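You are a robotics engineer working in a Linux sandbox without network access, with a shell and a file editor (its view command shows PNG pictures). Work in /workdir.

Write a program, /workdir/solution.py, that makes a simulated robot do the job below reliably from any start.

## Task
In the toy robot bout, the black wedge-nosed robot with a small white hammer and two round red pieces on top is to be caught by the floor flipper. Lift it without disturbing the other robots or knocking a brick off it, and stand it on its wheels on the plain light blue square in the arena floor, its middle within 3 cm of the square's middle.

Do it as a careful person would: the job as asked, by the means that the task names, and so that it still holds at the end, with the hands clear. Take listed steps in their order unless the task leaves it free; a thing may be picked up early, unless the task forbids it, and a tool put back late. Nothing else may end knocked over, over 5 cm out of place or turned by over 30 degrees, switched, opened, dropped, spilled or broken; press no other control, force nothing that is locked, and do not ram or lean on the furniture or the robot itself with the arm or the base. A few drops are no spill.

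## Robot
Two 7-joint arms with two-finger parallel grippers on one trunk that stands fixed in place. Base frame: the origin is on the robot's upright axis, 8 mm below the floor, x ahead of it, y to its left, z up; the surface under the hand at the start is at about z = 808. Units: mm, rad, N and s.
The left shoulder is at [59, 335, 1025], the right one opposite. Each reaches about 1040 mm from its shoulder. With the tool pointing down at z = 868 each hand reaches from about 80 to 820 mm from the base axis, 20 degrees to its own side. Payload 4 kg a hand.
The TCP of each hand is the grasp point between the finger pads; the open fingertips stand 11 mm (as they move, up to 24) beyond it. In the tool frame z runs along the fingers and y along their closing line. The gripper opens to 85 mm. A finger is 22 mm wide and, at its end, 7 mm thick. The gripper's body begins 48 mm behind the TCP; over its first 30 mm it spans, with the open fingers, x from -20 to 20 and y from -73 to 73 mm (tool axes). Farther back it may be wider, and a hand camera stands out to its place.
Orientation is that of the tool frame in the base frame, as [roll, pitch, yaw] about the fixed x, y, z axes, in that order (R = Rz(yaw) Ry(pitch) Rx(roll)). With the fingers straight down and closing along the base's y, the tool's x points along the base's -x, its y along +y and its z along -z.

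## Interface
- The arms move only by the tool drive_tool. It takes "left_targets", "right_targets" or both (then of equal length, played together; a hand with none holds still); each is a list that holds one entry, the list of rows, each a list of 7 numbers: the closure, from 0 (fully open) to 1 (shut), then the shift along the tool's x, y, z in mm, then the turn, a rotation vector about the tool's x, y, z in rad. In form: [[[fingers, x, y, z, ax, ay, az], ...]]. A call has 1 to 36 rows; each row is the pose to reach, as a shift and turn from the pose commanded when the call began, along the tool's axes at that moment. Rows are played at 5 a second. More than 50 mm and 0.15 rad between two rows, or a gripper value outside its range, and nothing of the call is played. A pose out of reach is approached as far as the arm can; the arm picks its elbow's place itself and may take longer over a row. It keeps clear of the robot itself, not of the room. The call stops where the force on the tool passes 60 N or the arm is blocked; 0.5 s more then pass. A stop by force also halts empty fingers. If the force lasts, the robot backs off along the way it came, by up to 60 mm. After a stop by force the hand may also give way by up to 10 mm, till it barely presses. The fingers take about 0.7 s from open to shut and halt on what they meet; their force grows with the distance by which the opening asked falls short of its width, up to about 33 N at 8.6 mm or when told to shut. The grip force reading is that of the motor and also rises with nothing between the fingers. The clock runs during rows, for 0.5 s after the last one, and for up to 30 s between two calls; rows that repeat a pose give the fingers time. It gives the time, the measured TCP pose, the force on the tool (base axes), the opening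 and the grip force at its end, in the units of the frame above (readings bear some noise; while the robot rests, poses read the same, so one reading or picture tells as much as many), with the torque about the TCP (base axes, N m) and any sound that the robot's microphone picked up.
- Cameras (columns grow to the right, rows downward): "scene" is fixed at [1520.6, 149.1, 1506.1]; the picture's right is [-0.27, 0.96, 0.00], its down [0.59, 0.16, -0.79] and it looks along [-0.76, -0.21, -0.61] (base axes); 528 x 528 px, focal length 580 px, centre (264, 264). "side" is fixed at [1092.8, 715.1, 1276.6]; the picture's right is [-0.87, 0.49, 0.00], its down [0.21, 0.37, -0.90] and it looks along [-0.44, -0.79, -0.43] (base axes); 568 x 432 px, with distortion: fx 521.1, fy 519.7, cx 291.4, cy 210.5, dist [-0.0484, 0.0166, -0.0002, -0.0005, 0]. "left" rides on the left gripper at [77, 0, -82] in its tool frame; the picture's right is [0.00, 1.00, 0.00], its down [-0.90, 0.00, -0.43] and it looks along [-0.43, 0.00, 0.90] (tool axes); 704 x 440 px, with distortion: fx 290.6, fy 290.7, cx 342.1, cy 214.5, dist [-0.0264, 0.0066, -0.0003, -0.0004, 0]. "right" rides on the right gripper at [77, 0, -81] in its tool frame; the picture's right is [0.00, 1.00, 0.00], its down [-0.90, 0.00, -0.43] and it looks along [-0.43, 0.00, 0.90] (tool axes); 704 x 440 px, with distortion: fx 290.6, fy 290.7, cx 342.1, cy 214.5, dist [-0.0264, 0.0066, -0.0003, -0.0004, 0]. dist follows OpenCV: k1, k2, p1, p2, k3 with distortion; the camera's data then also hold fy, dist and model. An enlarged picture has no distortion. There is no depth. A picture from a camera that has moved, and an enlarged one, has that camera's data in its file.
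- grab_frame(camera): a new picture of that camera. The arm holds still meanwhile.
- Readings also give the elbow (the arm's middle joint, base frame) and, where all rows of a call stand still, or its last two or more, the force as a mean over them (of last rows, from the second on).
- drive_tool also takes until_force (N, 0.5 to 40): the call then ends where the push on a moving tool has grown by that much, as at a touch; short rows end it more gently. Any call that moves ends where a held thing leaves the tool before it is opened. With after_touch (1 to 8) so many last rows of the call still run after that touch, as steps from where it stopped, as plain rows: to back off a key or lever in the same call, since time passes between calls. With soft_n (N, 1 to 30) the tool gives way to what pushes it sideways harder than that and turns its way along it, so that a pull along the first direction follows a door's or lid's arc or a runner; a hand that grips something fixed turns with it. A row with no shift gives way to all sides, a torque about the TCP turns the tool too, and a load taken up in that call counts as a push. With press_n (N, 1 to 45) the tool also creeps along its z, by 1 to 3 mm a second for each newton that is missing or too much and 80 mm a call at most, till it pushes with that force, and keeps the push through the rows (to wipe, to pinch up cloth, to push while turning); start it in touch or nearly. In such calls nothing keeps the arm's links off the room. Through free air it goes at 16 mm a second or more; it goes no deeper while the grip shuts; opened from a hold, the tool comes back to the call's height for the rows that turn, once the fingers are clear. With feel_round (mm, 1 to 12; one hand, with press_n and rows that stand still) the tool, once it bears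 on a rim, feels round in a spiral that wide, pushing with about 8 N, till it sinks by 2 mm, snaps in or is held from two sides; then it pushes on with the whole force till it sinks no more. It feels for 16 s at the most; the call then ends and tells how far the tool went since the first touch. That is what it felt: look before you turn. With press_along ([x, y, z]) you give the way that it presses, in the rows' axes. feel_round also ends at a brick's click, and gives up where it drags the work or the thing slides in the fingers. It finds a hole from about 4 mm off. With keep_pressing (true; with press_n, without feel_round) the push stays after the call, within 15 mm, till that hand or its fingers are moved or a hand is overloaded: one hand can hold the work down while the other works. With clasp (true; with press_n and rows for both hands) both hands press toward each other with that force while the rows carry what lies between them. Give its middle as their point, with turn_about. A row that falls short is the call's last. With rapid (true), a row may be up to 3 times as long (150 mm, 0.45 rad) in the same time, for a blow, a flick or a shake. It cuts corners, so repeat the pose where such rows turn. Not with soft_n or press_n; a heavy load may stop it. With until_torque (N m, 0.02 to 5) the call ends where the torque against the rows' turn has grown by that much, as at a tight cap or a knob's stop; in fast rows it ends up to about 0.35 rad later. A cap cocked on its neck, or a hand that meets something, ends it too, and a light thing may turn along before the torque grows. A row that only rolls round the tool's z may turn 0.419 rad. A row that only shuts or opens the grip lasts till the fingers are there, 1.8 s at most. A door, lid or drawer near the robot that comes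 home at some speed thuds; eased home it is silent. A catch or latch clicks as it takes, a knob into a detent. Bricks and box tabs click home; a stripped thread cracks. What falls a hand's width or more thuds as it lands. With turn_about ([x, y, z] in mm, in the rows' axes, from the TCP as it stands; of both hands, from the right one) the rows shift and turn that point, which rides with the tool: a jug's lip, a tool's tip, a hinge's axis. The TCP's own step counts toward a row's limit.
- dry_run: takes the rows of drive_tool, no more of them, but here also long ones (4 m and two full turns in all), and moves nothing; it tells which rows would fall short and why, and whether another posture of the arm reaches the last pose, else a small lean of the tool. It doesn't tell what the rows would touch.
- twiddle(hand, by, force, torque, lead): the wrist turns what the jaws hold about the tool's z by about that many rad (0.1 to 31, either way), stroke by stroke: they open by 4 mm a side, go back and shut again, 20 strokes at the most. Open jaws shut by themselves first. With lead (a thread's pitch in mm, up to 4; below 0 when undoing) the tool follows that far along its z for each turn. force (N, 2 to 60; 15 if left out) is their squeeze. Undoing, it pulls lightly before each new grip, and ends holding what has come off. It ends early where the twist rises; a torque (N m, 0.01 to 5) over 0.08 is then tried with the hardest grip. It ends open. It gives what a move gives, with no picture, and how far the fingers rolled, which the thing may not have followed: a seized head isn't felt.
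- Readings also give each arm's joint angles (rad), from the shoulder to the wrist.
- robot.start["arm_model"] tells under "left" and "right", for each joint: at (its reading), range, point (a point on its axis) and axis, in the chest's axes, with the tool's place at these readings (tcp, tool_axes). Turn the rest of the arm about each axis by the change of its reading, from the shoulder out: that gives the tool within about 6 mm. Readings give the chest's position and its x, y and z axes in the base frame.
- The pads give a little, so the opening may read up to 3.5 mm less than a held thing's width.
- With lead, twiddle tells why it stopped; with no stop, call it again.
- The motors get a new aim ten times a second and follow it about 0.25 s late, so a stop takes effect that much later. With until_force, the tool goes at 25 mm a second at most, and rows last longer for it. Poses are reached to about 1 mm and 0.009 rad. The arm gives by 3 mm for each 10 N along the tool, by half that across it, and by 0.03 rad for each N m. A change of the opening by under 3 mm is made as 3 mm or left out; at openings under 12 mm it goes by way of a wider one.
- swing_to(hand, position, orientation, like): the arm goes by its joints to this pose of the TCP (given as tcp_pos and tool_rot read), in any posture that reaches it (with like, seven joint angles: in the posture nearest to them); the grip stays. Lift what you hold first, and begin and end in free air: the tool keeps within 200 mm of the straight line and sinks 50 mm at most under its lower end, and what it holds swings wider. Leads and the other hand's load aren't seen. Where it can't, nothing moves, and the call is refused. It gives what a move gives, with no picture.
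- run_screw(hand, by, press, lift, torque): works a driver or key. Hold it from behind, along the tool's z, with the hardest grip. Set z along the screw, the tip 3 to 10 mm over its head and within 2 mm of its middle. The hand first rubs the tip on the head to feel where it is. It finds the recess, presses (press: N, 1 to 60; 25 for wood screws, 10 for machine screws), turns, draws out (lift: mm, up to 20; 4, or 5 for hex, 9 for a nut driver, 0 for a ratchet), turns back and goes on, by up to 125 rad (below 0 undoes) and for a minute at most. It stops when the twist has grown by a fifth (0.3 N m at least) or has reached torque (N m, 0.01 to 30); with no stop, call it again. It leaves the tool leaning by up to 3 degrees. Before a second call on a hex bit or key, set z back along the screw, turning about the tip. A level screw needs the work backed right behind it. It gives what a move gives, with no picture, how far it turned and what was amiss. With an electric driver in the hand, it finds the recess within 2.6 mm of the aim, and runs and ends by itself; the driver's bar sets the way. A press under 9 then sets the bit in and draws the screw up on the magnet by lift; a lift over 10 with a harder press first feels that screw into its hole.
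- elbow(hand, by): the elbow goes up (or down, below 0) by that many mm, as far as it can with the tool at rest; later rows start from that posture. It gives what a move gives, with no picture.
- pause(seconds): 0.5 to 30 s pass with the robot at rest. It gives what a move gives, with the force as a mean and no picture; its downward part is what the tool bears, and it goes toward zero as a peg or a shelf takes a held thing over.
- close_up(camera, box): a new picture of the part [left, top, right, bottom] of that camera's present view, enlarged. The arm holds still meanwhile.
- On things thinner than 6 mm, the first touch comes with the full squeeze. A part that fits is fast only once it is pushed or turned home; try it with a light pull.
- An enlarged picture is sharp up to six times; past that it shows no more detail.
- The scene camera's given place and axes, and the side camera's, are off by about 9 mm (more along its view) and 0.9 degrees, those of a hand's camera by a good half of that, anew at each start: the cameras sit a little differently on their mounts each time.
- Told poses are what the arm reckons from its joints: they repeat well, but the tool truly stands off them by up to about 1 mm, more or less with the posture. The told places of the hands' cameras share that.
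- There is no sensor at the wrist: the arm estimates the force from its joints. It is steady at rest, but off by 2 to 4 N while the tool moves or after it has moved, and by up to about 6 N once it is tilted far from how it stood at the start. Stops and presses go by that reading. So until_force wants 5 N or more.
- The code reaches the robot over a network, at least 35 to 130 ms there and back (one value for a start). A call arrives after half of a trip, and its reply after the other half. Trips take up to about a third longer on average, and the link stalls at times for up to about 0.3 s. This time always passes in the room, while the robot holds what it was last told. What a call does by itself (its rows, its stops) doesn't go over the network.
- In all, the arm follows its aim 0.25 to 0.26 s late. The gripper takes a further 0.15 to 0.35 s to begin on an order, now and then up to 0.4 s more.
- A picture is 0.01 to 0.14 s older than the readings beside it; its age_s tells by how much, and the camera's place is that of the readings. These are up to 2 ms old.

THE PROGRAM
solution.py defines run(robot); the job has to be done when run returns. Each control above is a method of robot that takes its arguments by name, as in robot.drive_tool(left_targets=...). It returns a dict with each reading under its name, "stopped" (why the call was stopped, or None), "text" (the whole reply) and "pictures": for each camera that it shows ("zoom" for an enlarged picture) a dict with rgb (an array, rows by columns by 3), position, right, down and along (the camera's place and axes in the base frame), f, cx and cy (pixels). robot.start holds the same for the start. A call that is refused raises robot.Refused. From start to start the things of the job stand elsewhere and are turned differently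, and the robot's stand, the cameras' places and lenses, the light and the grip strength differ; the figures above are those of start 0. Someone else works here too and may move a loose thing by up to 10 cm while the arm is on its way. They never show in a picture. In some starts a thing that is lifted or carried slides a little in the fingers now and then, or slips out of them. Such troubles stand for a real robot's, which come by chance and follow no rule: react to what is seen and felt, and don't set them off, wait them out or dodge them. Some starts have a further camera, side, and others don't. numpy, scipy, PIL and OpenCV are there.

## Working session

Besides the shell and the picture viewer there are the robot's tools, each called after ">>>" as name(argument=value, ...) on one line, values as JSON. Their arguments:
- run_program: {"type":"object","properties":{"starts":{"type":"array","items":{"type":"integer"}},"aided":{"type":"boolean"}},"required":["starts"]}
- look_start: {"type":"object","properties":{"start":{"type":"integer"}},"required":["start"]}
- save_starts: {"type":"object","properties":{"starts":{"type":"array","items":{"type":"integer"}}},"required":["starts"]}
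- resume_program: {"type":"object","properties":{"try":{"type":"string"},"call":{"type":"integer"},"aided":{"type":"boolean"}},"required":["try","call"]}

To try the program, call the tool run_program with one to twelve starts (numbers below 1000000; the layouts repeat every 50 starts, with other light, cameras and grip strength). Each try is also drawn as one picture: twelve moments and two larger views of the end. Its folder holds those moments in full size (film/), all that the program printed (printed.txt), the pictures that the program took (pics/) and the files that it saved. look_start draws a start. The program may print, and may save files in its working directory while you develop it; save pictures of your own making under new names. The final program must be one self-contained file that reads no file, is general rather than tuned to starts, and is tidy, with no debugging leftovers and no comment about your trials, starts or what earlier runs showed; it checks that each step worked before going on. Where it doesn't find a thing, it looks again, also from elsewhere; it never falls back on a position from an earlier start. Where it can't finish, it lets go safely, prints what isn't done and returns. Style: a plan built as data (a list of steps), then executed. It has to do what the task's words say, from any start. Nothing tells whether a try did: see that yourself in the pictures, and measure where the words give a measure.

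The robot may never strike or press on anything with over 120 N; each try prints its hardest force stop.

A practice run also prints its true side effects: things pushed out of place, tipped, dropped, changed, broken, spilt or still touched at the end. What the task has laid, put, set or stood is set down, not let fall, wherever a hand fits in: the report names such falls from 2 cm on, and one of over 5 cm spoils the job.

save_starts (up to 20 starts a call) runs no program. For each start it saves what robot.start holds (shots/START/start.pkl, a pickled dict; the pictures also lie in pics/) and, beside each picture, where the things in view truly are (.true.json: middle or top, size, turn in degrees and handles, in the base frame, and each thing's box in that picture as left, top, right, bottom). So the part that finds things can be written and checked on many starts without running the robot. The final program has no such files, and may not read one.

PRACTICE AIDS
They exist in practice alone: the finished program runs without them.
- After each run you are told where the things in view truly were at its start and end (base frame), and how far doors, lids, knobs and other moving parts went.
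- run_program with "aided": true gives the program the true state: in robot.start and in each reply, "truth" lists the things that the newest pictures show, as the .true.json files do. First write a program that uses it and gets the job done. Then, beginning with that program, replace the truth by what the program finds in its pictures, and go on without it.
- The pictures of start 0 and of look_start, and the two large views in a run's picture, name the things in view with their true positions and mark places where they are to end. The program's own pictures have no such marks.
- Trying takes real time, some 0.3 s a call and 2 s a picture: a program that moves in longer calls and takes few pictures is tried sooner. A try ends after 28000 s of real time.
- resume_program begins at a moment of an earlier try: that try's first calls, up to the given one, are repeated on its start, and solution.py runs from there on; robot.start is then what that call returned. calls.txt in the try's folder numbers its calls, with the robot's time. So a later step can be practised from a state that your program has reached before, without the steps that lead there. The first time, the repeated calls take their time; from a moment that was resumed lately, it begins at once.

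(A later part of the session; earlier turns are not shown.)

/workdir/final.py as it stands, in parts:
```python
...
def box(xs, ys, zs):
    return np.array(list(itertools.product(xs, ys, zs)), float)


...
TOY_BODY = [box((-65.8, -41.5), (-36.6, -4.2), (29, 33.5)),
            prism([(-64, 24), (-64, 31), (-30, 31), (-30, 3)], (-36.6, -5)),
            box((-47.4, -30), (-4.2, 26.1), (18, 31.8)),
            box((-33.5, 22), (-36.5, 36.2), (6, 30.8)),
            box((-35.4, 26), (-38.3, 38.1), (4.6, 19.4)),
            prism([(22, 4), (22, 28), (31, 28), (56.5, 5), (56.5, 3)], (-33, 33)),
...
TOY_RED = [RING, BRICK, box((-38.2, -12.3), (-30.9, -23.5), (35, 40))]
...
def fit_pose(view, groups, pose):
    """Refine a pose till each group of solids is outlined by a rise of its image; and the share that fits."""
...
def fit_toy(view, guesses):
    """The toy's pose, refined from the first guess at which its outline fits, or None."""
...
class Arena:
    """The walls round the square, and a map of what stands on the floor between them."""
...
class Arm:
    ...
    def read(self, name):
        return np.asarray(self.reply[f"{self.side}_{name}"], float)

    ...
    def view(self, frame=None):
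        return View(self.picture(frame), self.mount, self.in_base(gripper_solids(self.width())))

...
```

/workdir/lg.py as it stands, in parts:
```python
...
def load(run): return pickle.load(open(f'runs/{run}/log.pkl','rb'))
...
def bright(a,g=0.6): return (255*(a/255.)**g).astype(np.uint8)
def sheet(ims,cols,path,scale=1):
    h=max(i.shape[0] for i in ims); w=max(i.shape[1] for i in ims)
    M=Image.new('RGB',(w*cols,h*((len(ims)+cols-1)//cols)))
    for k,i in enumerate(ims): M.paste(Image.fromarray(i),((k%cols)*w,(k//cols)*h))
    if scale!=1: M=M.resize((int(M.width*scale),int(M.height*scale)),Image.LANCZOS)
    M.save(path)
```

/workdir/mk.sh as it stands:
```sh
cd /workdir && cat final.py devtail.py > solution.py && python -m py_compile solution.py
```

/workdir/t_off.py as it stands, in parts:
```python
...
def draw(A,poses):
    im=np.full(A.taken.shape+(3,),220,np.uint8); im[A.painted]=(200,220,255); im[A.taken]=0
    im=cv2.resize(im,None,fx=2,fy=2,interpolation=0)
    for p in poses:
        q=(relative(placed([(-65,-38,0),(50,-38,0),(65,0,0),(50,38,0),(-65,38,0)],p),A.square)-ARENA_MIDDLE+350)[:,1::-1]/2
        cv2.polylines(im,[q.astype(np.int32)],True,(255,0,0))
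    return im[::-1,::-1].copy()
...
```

```bash
cd /workdir && grep -v "  view" runs/011_start1/log.txt | sed 's/np.float64//; s/array//g' | cut -c1-200 | grep -v "^STEP carry"; cat > rv.py <<'E'
import sys; from lg import *; from final import *; from t_off import draw
run=sys.argv[1]; R=pickle.load(open(f'runs/{run}/rec.pkl','rb')); ims=[]
for i in map(int,sys.argv[2:]):
    r=R[i]
    if r[0]=='view': ims.append(bright(r[1]['rgb'],0.8))
    else:
        A=Arena(r[1]); A.taken,A.painted=r[2:4]; ims.append(draw(A,[r[4]]+(r[5][3] if r[5] else [])))
sheet(ims,3 if len(ims)>4 else 2,'pics/a.png',0.7 if len(ims)>4 else 1)
E
python rv.py 011_start1 1 2 3 4 5 6 7 9
```

```text
STEP ready the left hand
   #1 dr left t 1.8 tcp [484.9, 245.5, 1088.3] F [0.5, 0.1, 1.2] w 85.1 0.1 q [-0.5  0.5 -1.1  1.4  0.4  1.6  2.5]  
   #2 dr left t 3.0 tcp [485.0, 245.9, 1089.5] F [0.2, -0.2, 0.9] w 85.1 0.1 q [-0.5  0.5 -1.1  1.4  0.4  1.6  2.5]  
   #3 sw left t 9.9 tcp [540.5, 519.8, 1089.6] F [0.0, 0.5, 2.1] w 85.1 0.1 q [-0.4  0.4  0.   1.3 -0.1  1.3  0.4]  
STEP ready the right hand
   #4 dr right t 11.8 tcp [428.0, -628.5, 1089.7] F [1.4, 0.2, -0.8] w 85.1 0.1 q [-0.4  0.4  0.4  1.2 -0.2  1.5 -2.3]  
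   #5 dr right t 13.0 tcp [428.4, -628.3, 1090.1] F [0.9, -0.7, -1.3] w 85.1 0.0 q [-0.4  0.4  0.4  1.2 -0.2  1.5 -2.3]  
   #6 sw right t 21.8 tcp [540.2, -519.7, 1089.6] F [0.6, 1.4, -1.2] w 85.1 0.1 q [-0.4  0.4 -0.   1.3 -0.1  1.3  0.4]  
STEP find the blue square
    spot_square 0.0 [929.29 319.22 804.    -0.04]
STEP calibrate the left hand's camera
   #8 dr left t 26.8 tcp [787.2, 62.3, 955.5] F [1.1, 0.7, 4.3] w 85.1 0.0 q [ 0.6  0.8  0.2  1.2  0.2  0.5 -0.6]  
    fit_mount 0.7 (([-8.63,  4.15,  9.05,  0.  ,  0.  ,  0.  ]), (0.96))
STEP measure the square
   #12 dr left t 31.4 tcp [866.3, 262.4, 1003.1] F [-1.1, -0.9, 2.2] w 85.1 0.0 q [ 0.1  1.  -0.   0.5  0.1  1.2 -0.1]  
    spot_square 0.0 [932.13 318.71 804.    -0.03]
    fit_pose 0.0 (([931.7 , 320.28, 807.52,  -0.02]), (0.9051724137931034))
STEP map the floor
   #15 dr left t 34.6 tcp [835.8, 160.5, 1087.6] F [1.6, 1.8, 3.6] w 85.1 0.0 q [ 0.3  0.9  0.   0.3  0.1  1.3 -0.2]  
   #18 dr left t 38.2 tcp [784.1, -18.8, 1087.7] F [0.5, 0.7, 1.6] w 85.1 0.1 q [ 0.6  0.9  0.1  0.4  0.2  1.3 -0.5]  
   #21 dr left t 42.1 tcp [537.6, 17.0, 1086.0] F [2.3, -0.4, 3.5] w 85.1 0.1 q [ 0.8  0.4  0.1  1.4  0.3  1.1 -0.8]  
STEP calibrate the right hand's camera
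   #24 dr left t 48.0 tcp [540.4, 520.9, 1090.9] F [-0.6, -1.6, 0.6] w 85.1 0.1 q [-0.2  0.4  0.3  1.3 -0.2  1.4  0.5]  
   #25 sw left t 49.6 tcp [539.6, 520.1, 1089.9] F [-1.0, -0.8, 0.9] w 85.1 0.1 q [-0.4  0.4  0.   1.3 -0.1  1.3  0.4]  
   #26 dr right t 55.2 tcp [795.5, 60.8, 956.8] F [1.4, 2.5, 0.2] w 85.1 0.0 q [ 0.7  1.   0.2  0.7  0.3  0.9 -0.8]  
    fit_mount 0.6 (([-1.38,  6.26, -7.54, -0.  , -0.01,  0.01]), (0.96))
STEP find the wedge robot
   #30 dr right t 60.3 tcp [845.4, -190.8, 956.5] F [0.2, 3.7, -1.2] w 85.1 0.0 q [ 0.1  1.  -0.1  0.6  0.1  1.1 -0. ]  
    fit_pose 0.1 (([ 901.43, -179.88,  807.48,   -1.58]), (0.9011764705882352))
STEP stand the wedge robot on the square
  PLAN 0.3 [ 901.43 -179.88  807.48   -1.58] ('right', 90, 35, [([ 867.39, -164.68,  807.48,   -1.18]), ([ 833.34, -149.48,  807.48,   -0.79])])
STEP look at the toy from where it is to be taken
   #34 dr right t 63.6 tcp [843.7, -179.2, 956.8] F [1.6, 0.7, 0.5] w 85.1 0.0 q [ 0.2  1.  -0.   0.6  0.1  1.1 -0.3]  
    fit_pose 0.1 (([ 901.55, -180.08,  807.4 ,   -1.58]), (0.8991228070175439))
STEP line the fingers up over the toy
   #38 dr right t 66.9 tcp [909.4, -171.6, 972.1] F [1.5, 0.6, 1.2] w 85.1 0.0 q [ 0.3  1.1  0.   0.4  0.2  1.1 -0.3]  
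   #39 dr right t 71.5 tcp [915.4, -171.3, 879.0] F [1.3, 2.1, 0.2] w 85.1 0.1 q [ 0.3  1.2  0.   0.6  0.2  0.8 -0.3]  
    fit_pose 0.0 (([ 901.38, -179.82,  806.81,   -1.58]), (0.8112449799196787))
STEP lower the fingers round the toy
   #42 dr right t 75.6 tcp [915.6, -170.6, 846.4] F [0.3, 1.4, -0.3] w 85.1 0.1 q [ 0.3  1.2  0.1  0.6  0.2  0.8 -0.4]  
    fit_pose 0.1 (([ 905.44, -178.6 ,  817.11,   -1.56]), (0.5217391304347826))
    fit_pose 0.1 (([ 905.57, -178.66,  809.78,   -1.69]), (0.38996138996138996))
    fit_pose 0.1 (([ 905.63, -177.45,  811.89,   -1.66]), (0.3333333333333333))
    fit_pose 0.1 (([ 905.42, -178.91,  817.34,   -1.57]), (0.5095238095238095))
FAILED lower the fingers round the toy
STEP let go
   #45 dr right t 79.2 tcp [915.8, -170.4, 897.0] F [1.1, 4.9, 0.0] w 85.1 0.1 q [ 0.3  1.2  0.   0.5  0.2  0.9 -0.3]  
   #46 dr right t 80.7 tcp [915.3, -170.8, 958.1] F [-0.7, 2.6, 0.2] w 85.1 0.1 q [ 0.3  1.1  0.   0.4  0.2  1.  -0.3]  
STEP see where the toy stands
   #47 dr right t 82.1 tcp [843.1, -190.5, 957.1] F [1.0, 3.4, -0.9] w 85.1 0.1 q [ 0.1  1.  -0.1  0.6  0.1  1.1 -0. ]  
    fit_pose 0.1 (([ 901.3 , -180.01,  807.56,   -1.58]), (0.8738317757009346))
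  PLAN 0.3 [ 901.3  -180.01  807.56   -1.58] ('right', 90, 35, [([ 867.32, -164.75,  807.56,   -1.18]), ([ 833.34, -149.48,  807.56,   -0.79])])
STEP look at the toy from where it is to be taken
   #51 dr right t 85.5 tcp [843.7, -179.5, 958.0] F [-0.2, 2.5, -0.2] w 85.1 0.0 q [ 0.2  1.  -0.   0.6  0.1  1.1 -0.3]  
    fit_pose 0.1 (([ 901.35, -179.86,  807.58,   -1.58]), (0.9059080962800875))
STEP line the fingers up over the toy
   #55 dr right t 88.7 tcp [908.8, -172.0, 971.7] F [-0.3, 2.2, 0.3] w 85.1 0.0 q [ 0.3  1.1  0.   0.4  0.2  1.1 -0.3]  
   #56 dr right t 93.2 tcp [915.1, -170.9, 879.6] F [0.5, 1.3, -0.7] w 85.1 0.1 q [ 0.3  1.2  0.1  0.6  0.2  0.8 -0.3]  
    fit_pose 0.0 (([ 901.48, -179.76,  807.17,   -1.58]), (0.7991967871485943))
STEP lower the fingers round the toy
   #59 dr right t 97.2 tcp [915.5, -170.9, 847.0] F [-0.6, 2.8, 0.8] w 85.1 0.0 q [ 0.3  1.2  0.1  0.6  0.2  0.8 -0.4]  
    fit_pose 0.0 (([ 901.48, -179.52,  806.72,   -1.57]), (0.9067357512953368))
STEP grip the toy
   #62 dr right t 99.9 tcp [915.4, -170.7, 848.1] F [-1.6, 3.8, 1.9] w 78.4 40.0 q [ 0.3  1.2  0.1  0.6  0.2  0.8 -0.4]  
STEP lift the toy
   #64 dr right t 102.6 tcp [915.4, -170.4, 861.8] F [-0.8, 3.8, -3.2] w 78.4 39.6 q [ 0.3  1.2  0.1  0.6  0.2  0.8 -0.3]  
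    fit_pose 0.0 (([ 901.57, -180.1 ,  820.25,   -1.57]), (0.9230769230769231))
   #67 dr right t 105.8 tcp [875.9, -150.7, 863.7] F [2.6, 3.6, -2.0] w 78.4 39.4 q [ 0.1  1.1 -0.2  0.9  0.2  0.6  0.1]  
    fit_pose 0.0 (([ 867.12, -164.9 ,  822.35,   -1.17]), (0.9427083333333334))
   #70 dr right t 109.0 tcp [836.8, -133.2, 863.3] F [1.0, 3.1, -1.9] w 78.4 39.5 q [-0.1  1.1 -0.5  1.   0.2  0.6  0.6]  
    fit_pose 0.0 (([ 833.37, -149.93,  821.53,   -0.78]), (0.9289940828402367))
STEP set the toy down
   #73 dr right t 112.4 tcp [837.3, -133.5, 848.1] F [-0.9, 1.2, 2.5] w 78.4 39.7 q [-0.1  1.1 -0.5  1.   0.2  0.6  0.6]  
STEP let go
   #74 dr right t 113.9 tcp [837.2, -133.5, 848.0] F [0.1, 1.7, -0.5] w 85.1 0.2 q [-0.1  1.1 -0.5  1.   0.2  0.6  0.6]  
   #76 dr right t 117.1 tcp [836.9, -133.4, 895.1] F [0.4, 2.2, 1.1] w 85.1 0.0 q [-0.1  1.  -0.5  0.9  0.2  0.7  0.6]  
   #77 dr right t 118.5 tcp [837.5, -132.9, 957.3] F [1.1, 3.0, 0.2] w 85.1 0.0 q [-0.1  1.  -0.5  0.8  0.2  0.9  0.6]  
STEP see where the toy stands
   #78 dr right t 120.7 tcp [778.1, -164.5, 957.7] F [1.5, 3.3, 0.8] w 85.1 0.1 q [ 0.1  0.8 -0.2  1.   0.2  0.9 -0.1]  
    fit_pose 0.0 (([ 834.01, -150.75,  808.08,   -0.79]), (0.9715909090909091))
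  PLAN 0.3 [ 834.01 -150.75  808.08   -0.79] ('left', 0, 40, [([882.86,  84.77, 808.08,  -0.27]), ([931.7 , 320.28, 808.08,   0.24])])
STEP look at the toy from where it is to be taken
   #82 dr right t 126.7 tcp [538.7, -518.5, 1091.6] F [0.8, 1.7, -0.1] w 85.1 0.2 q [-0.5  0.4 -0.2  1.3 -0.   1.3  0.4]  
   #83 sw right t 128.1 tcp [539.9, -519.9, 1090.1] F [0.6, 0.6, 0.8] w 85.1 0.2 q [-0.4  0.4 -0.   1.3 -0.1  1.3  0.4]  
   #84 dr left t 133.9 tcp [783.3, -100.4, 960.3] F [-1.0, -0.6, 1.9] w 85.1 0.0 q [ 0.4  1.1 -0.2  0.4  0.   1.1  0.3]  
    fit_pose 0.0 (([ 834.49, -151.54,  808.06,   -0.79]), (0.9164677804295943))
STEP line the fingers up over the toy
   #88 dr left t 136.7 tcp [819.4, -141.3, 954.3] F [-0.3, 0.4, -0.8] w 85.1 0.0 q [ 0.4  1.2 -0.2  0.4  0.   0.9  0.3]  
   #89 dr left t 140.7 tcp [829.1, -146.0, 876.8] F [0.3, 1.0, 2.1] w 85.1 0.1 q [ 0.4  1.3 -0.2  0.4 -0.   0.8  0.4]  
    fit_pose 0.0 (([ 834.8 , -151.46,  807.54,   -0.79]), (0.8475073313782991))
STEP lower the fingers round the toy
   #92 dr left t 145.6 tcp [829.6, -146.2, 828.2] F [-1.2, 1.0, 1.2] w 85.1 0.1 q [ 0.4  1.3 -0.2  0.5 -0.   0.7  0.4]  
    fit_pose 0.0 (([ 834.31, -151.7 ,  807.03,   -0.79]), (0.8535714285714285))
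STEP grip the toy
   #95 dr left t 148.6 tcp [829.5, -146.5, 828.7] F [-1.1, 0.5, 1.7] w 75.9 40.2 q [ 0.4  1.3 -0.2  0.5 -0.   0.7  0.4]  
STEP lift the toy
   #97 dr left t 152.3 tcp [830.4, -146.0, 863.9] F [-2.2, 0.6, -0.4] w 75.9 40.1 q [ 0.4  1.3 -0.2  0.4 -0.   0.8  0.4]  
    fit_pose 0.0 (([ 835.87, -150.72,  842.14,   -0.78]), (0.9117647058823529))
   #100 dr left t 156.6 tcp [850.9, -29.8, 864.0] F [1.7, 0.9, -0.1] w 75.9 39.8 q [ 0.4  1.1 -0.1  0.8 -0.   0.5  0.2]  
    fit_pose 0.0 (([857.64, -32.86, 842.61,  -0.52]), (0.8734177215189873))
   #103 dr left t 160.8 tcp [876.5, 87.0, 865.0] F [-0.1, -0.1, 0.2] w 75.9 40.4 q [ 0.3  1.1  0.   0.9 -0.   0.4 -0. ]  
    fit_pose 0.0 (([883.49,  85.62, 843.48,  -0.27]), (0.8781512605042017))
   #106 dr left t 165.0 tcp [899.7, 202.4, 863.7] F [-0.9, 1.9, 1.6] w 75.9 39.8 q [ 0.3  1.1  0.2  0.9 -0.   0.5 -0.2]  
    fit_pose 0.0 (([907.04, 202.78, 842.35,  -0.01]), (0.8893617021276595))
   #109 dr left t 169.2 tcp [925.0, 319.7, 864.2] F [1.0, -0.3, 1.8] w 75.9 40.0 q [ 0.2  1.1  0.3  0.8 -0.1  0.6 -0.3]  
    fit_pose 0.0 (([931.66, 321.47, 843.64,   0.24]), (0.8760683760683761))
STEP set the toy down
   #112 dr left t 174.1 tcp [924.9, 319.3, 828.9] F [-1.1, 0.7, 6.0] w 75.9 40.2 q [ 0.2  1.2  0.3  0.8 -0.1  0.5 -0.3]  
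STEP let go
   #113 dr left t 175.3 tcp [924.5, 318.7, 826.4] F [-0.5, 1.3, 2.7] w 85.1 0.1 q [ 0.2  1.2  0.3  0.8 -0.1  0.5 -0.4]  
   #115 dr left t 178.5 tcp [925.4, 318.8, 876.6] F [-0.3, -0.3, 1.7] w 85.1 0.1 q [ 0.2  1.1  0.3  0.8 -0.1  0.6 -0.3]  
   #116 dr left t 179.9 tcp [923.7, 319.3, 957.4] F [-0.5, -2.7, 2.3] w 85.1 0.1 q [ 0.2  1.   0.3  0.7 -0.1  0.8 -0.3]  
STEP see where the toy stands
   #117 dr left t 181.8 tcp [874.2, 321.9, 957.0] F [-1.7, -0.1, 2.9] w 85.1 0.0 q [ 0.   1.1  0.1  0.5 -0.1  1.2  0.1]  
    fit_pose 0.0 (([931.68, 322.13, 807.59,   0.25]), (0.9155313351498637))
STEP take the hands clear
   #121 dr left t 187.2 tcp [540.2, 519.5, 1091.9] F [0.8, -0.7, 3.1] w 85.1 0.1 q [-0.4  0.4  0.1  1.3 -0.1  1.4  0.5]  
   #122 sw left t 188.3 tcp [539.8, 520.5, 1090.2] F [1.6, -0.9, 3.9] w 85.1 0.0 q [-0.4  0.4  0.   1.3 -0.1  1.3  0.4]  
```

View /workdir/pics/a.png

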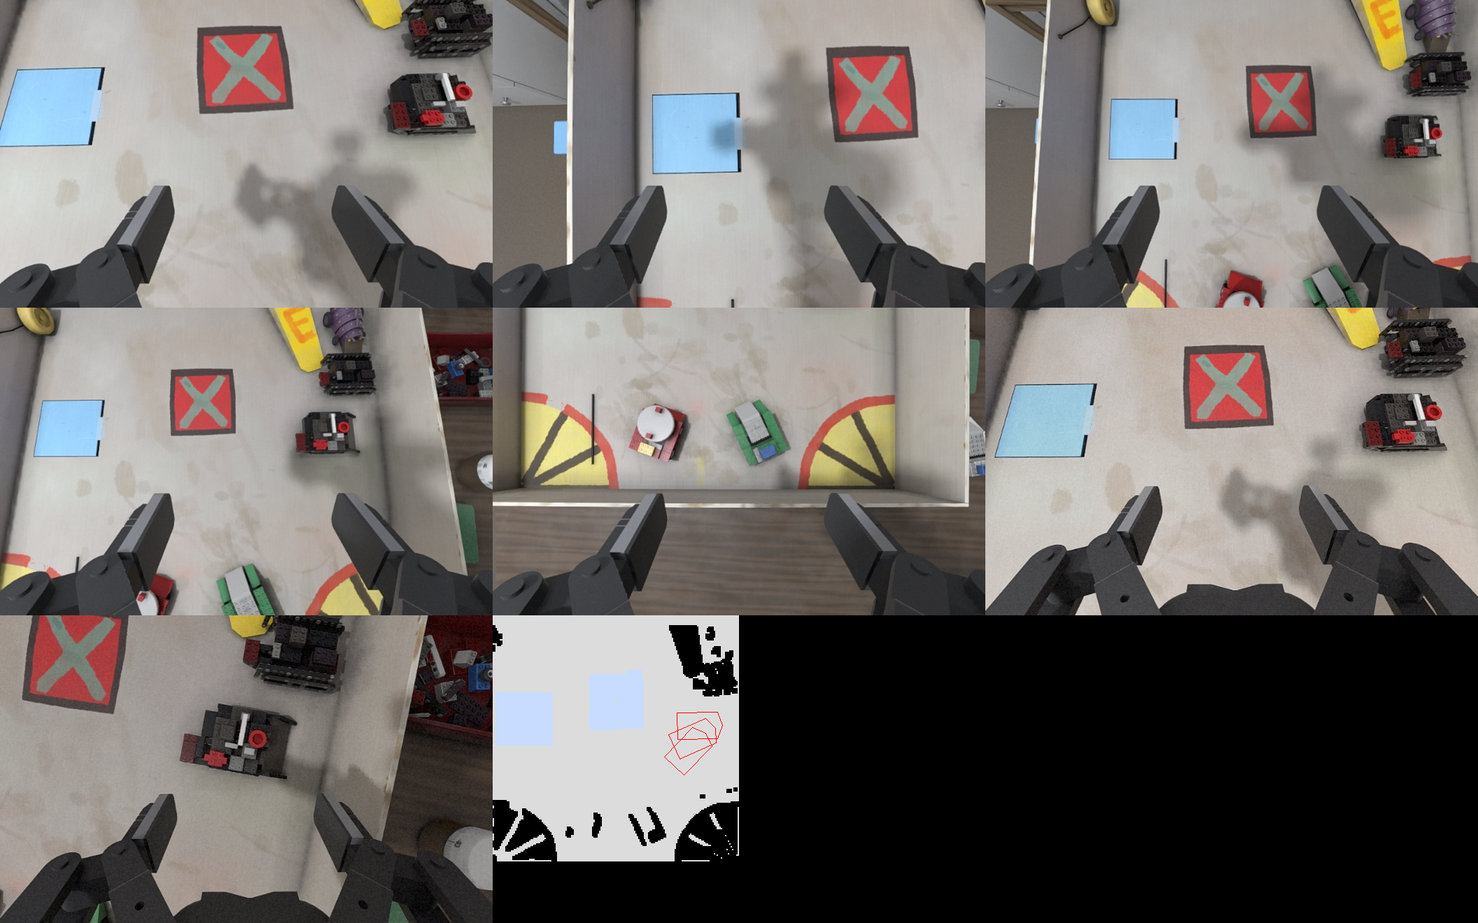

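```bash
cd /workdir && cat > ed.py <<'E'
class F:
    def __init__(s,n='final.py'): s.n=n; s.s=open(n).read()
    def __enter__(s): return s
    def __exit__(s,t,*a):
        if t is None: open(s.n,'w').write(s.s)
    def rep(s,a,b):
        assert s.s.count(a)==1,(s.s.count(a),a); s.s=s.s.replace(a,b)
    def span(s,a,b,new):
        assert s.s.count(a)==1,(s.s.count(a),a); i=s.s.index(a); j=s.s.index(b,i); s.s=s.s[:i]+new+s.s[j:]
E
python - <<'E'
from ed import F
with F() as f:
    f.rep("def fit_pose(view, groups, pose):","def fit_pose(view, groups, pose, reaches=(8, 5, 2.5, 1.5)):")
    f.rep("    for reach in (8, 5, 2.5, 1.5):\n","    for reach in reaches:\n")
    f.span("def fit_toy(","\n\n# ----",'''def fit_toy(view, guesses):
    """The toy's pose, refined from the guess at which its outline fits best, or None."""
    best, best_share = None, 0.55
    for guess, reaches in itertools.product(guesses, ((3, 2, 1.5), (8, 5, 2.5, 1.5))):
        pose, share = fit_pose(view, [(TOY_BODY, view.light), (TOY_RED, -view.red)], guess, reaches)
        if share > best_share:
            best, best_share = pose, share
        if share > 0.78:
            break
    return best
''')
    f.rep("box((-19, 19), (half, half + 32), [tip - 51])","box((-19, 19), (half, half + 34), (tip - 51, tip - 46))")
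    f.rep('''        marked = (shown & ((light < 0.3) | (tint > 0.25))).astype(np.uint8)
        marked = cv2.morphologyEx(marked, cv2.MORPH_OPEN, np.ones((3, 3))) > 0
''','''        marked = binary_opening(shown & ((light < 0.3) | (tint > 0.2)), np.ones((2, 2)))
        marked |= binary_closing(marked, np.ones((9, 9)))
''')
    f.rep("import distance_transform_edt,","import binary_closing, binary_opening, distance_transform_edt,")
import pickle, numpy as np
for s in range(30):
    st=pickle.load(open(f'shots/{s}/start.pkl','rb')); print(s,*[np.round(st[h+'_joint angles'],1)[[0,1,2,6]] for h in('left','right')],end=' | ')
E
cat > t_map.py <<'E'
import sys; from lg import *; from final import *; from t_off import draw
ims=[]
for run in sys.argv[1:]:
    R=pickle.load(open(f'runs/{run}/rec.pkl','rb')); P=[r for r in R if r[0]=='plan']
    for r in (P[0],P[-1]):
        A=Arena(r[1]); A.taken,A.painted=r[2:4]; ims.append(draw(A,[r[4]]+(r[5][3] if r[5] else []))); cv2.putText(ims[-1],run,(60,20),0,.6,(0,0,255),2)
sheet(ims,6,'pics/a.png',0.7)
E
sh mk.sh
```

```text
0 [-0.1  0.5 -0.7  2.6] [-0.5  0.4  0.3 -2.3] | 1 [-0.5  0.5 -1.1  2.5] [-0.4  0.4  0.4 -2.3] | 2 [-0.   0.5 -0.7  2.5] [-0.8  0.1 -0.  -2.3] | 3 [-0.1  0.2 -0.6  2.6] [-0.   0.3 -0.6  2.6] | 4 [-0.5  0.2 -0.9  2.7] [ 0.1  0.4 -0.6  2.4] | 5 [-0.2  0.5 -0.8  2.6] [-0.4  0.5 -1.1  2.5] | 6 [-0.   0.3 -0.6  2.5] [-0.1  0.3 -0.7  2.6] | 7 [-0.8  0.5 -1.3  2.6] [-0.1  0.5 -0.8  2.5] | 8 [-0.6  0.4 -1.4  2.4] [-0.5  0.3 -1.2  2.5] | 9 [ 0.   0.3 -0.6  2.6] [-0.6  0.6 -1.4  2.5] | 10 [-0.7  0.5 -1.5  2.3] [-0.3  0.4  0.6 -2.3] | 11 [-0.6  0.5 -1.2  2.5] [-0.1  0.3 -0.7  2.5] | 12 [ 0.   0.3 -0.6  2.6] [-0.6  0.4  0.3 -2.3] | 13 [ 2.2 -0.8  1.3  2.3] [-0.1  0.4  0.8 -2.3] | 14 [-0.2  0.1 -0.5  2.8] [-0.3  0.4  0.5 -2.4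] | 15 [ 2.1 -0.6  1.4  2.5] [-0.   0.5 -0.7  2.5] | 16 [-0.   0.4 -0.4  2.8] [-0.4  0.1  0.2 -2.5] | 17 [-0.2  0.4 -0.7  2.7] [-0.7  0.1  0.1 -2.4] | 18 [-0.1  0.1 -0.5  2.8] [-0.3  0.4  0.5 -2.4] | 19 [-0.1  0.3 -0.7  2.5] [-0.9  0.1 -0.  -2.3] | 20 [-0.2  0.4 -0.7  2.6] [-0.6  0.5 -1.2  2.5] | 21 [-0.7  0.5 -1.3  2.6] [ 0.2  0.5 -0.6  2.3] | 22 [-0.1  0.4 -0.5  2.8] [-0.3  0.4  0.5 -2.3] | 23 [ 2.2 -0.8  1.3  2.3] [-0.1  0.5  0.6 -2.4] | 24 [-0.2  0.4 -0.7  2.7] [-0.3  0.3 -1.   2.5] | 25 [-0.8  0.5 -1.5  2.5] [ 0.1  0.4 -0.6  2.4] | 26 [-0.6  0.4 -1.1  2.7] [-0.2  0.4  0.5 -2.4] | 27 [ 0.5  0.5  0.8 -2.8] [-0.5  0.1  0.2 -2.5] | 28 [-0.4  0.3 -1.1  2.5] [-0.2  0.2 -0.7  2.6] | 29 [-0.4  0.4 -1.2  2.4] [-0.1  0.3 -0.7  2.5] | 
```

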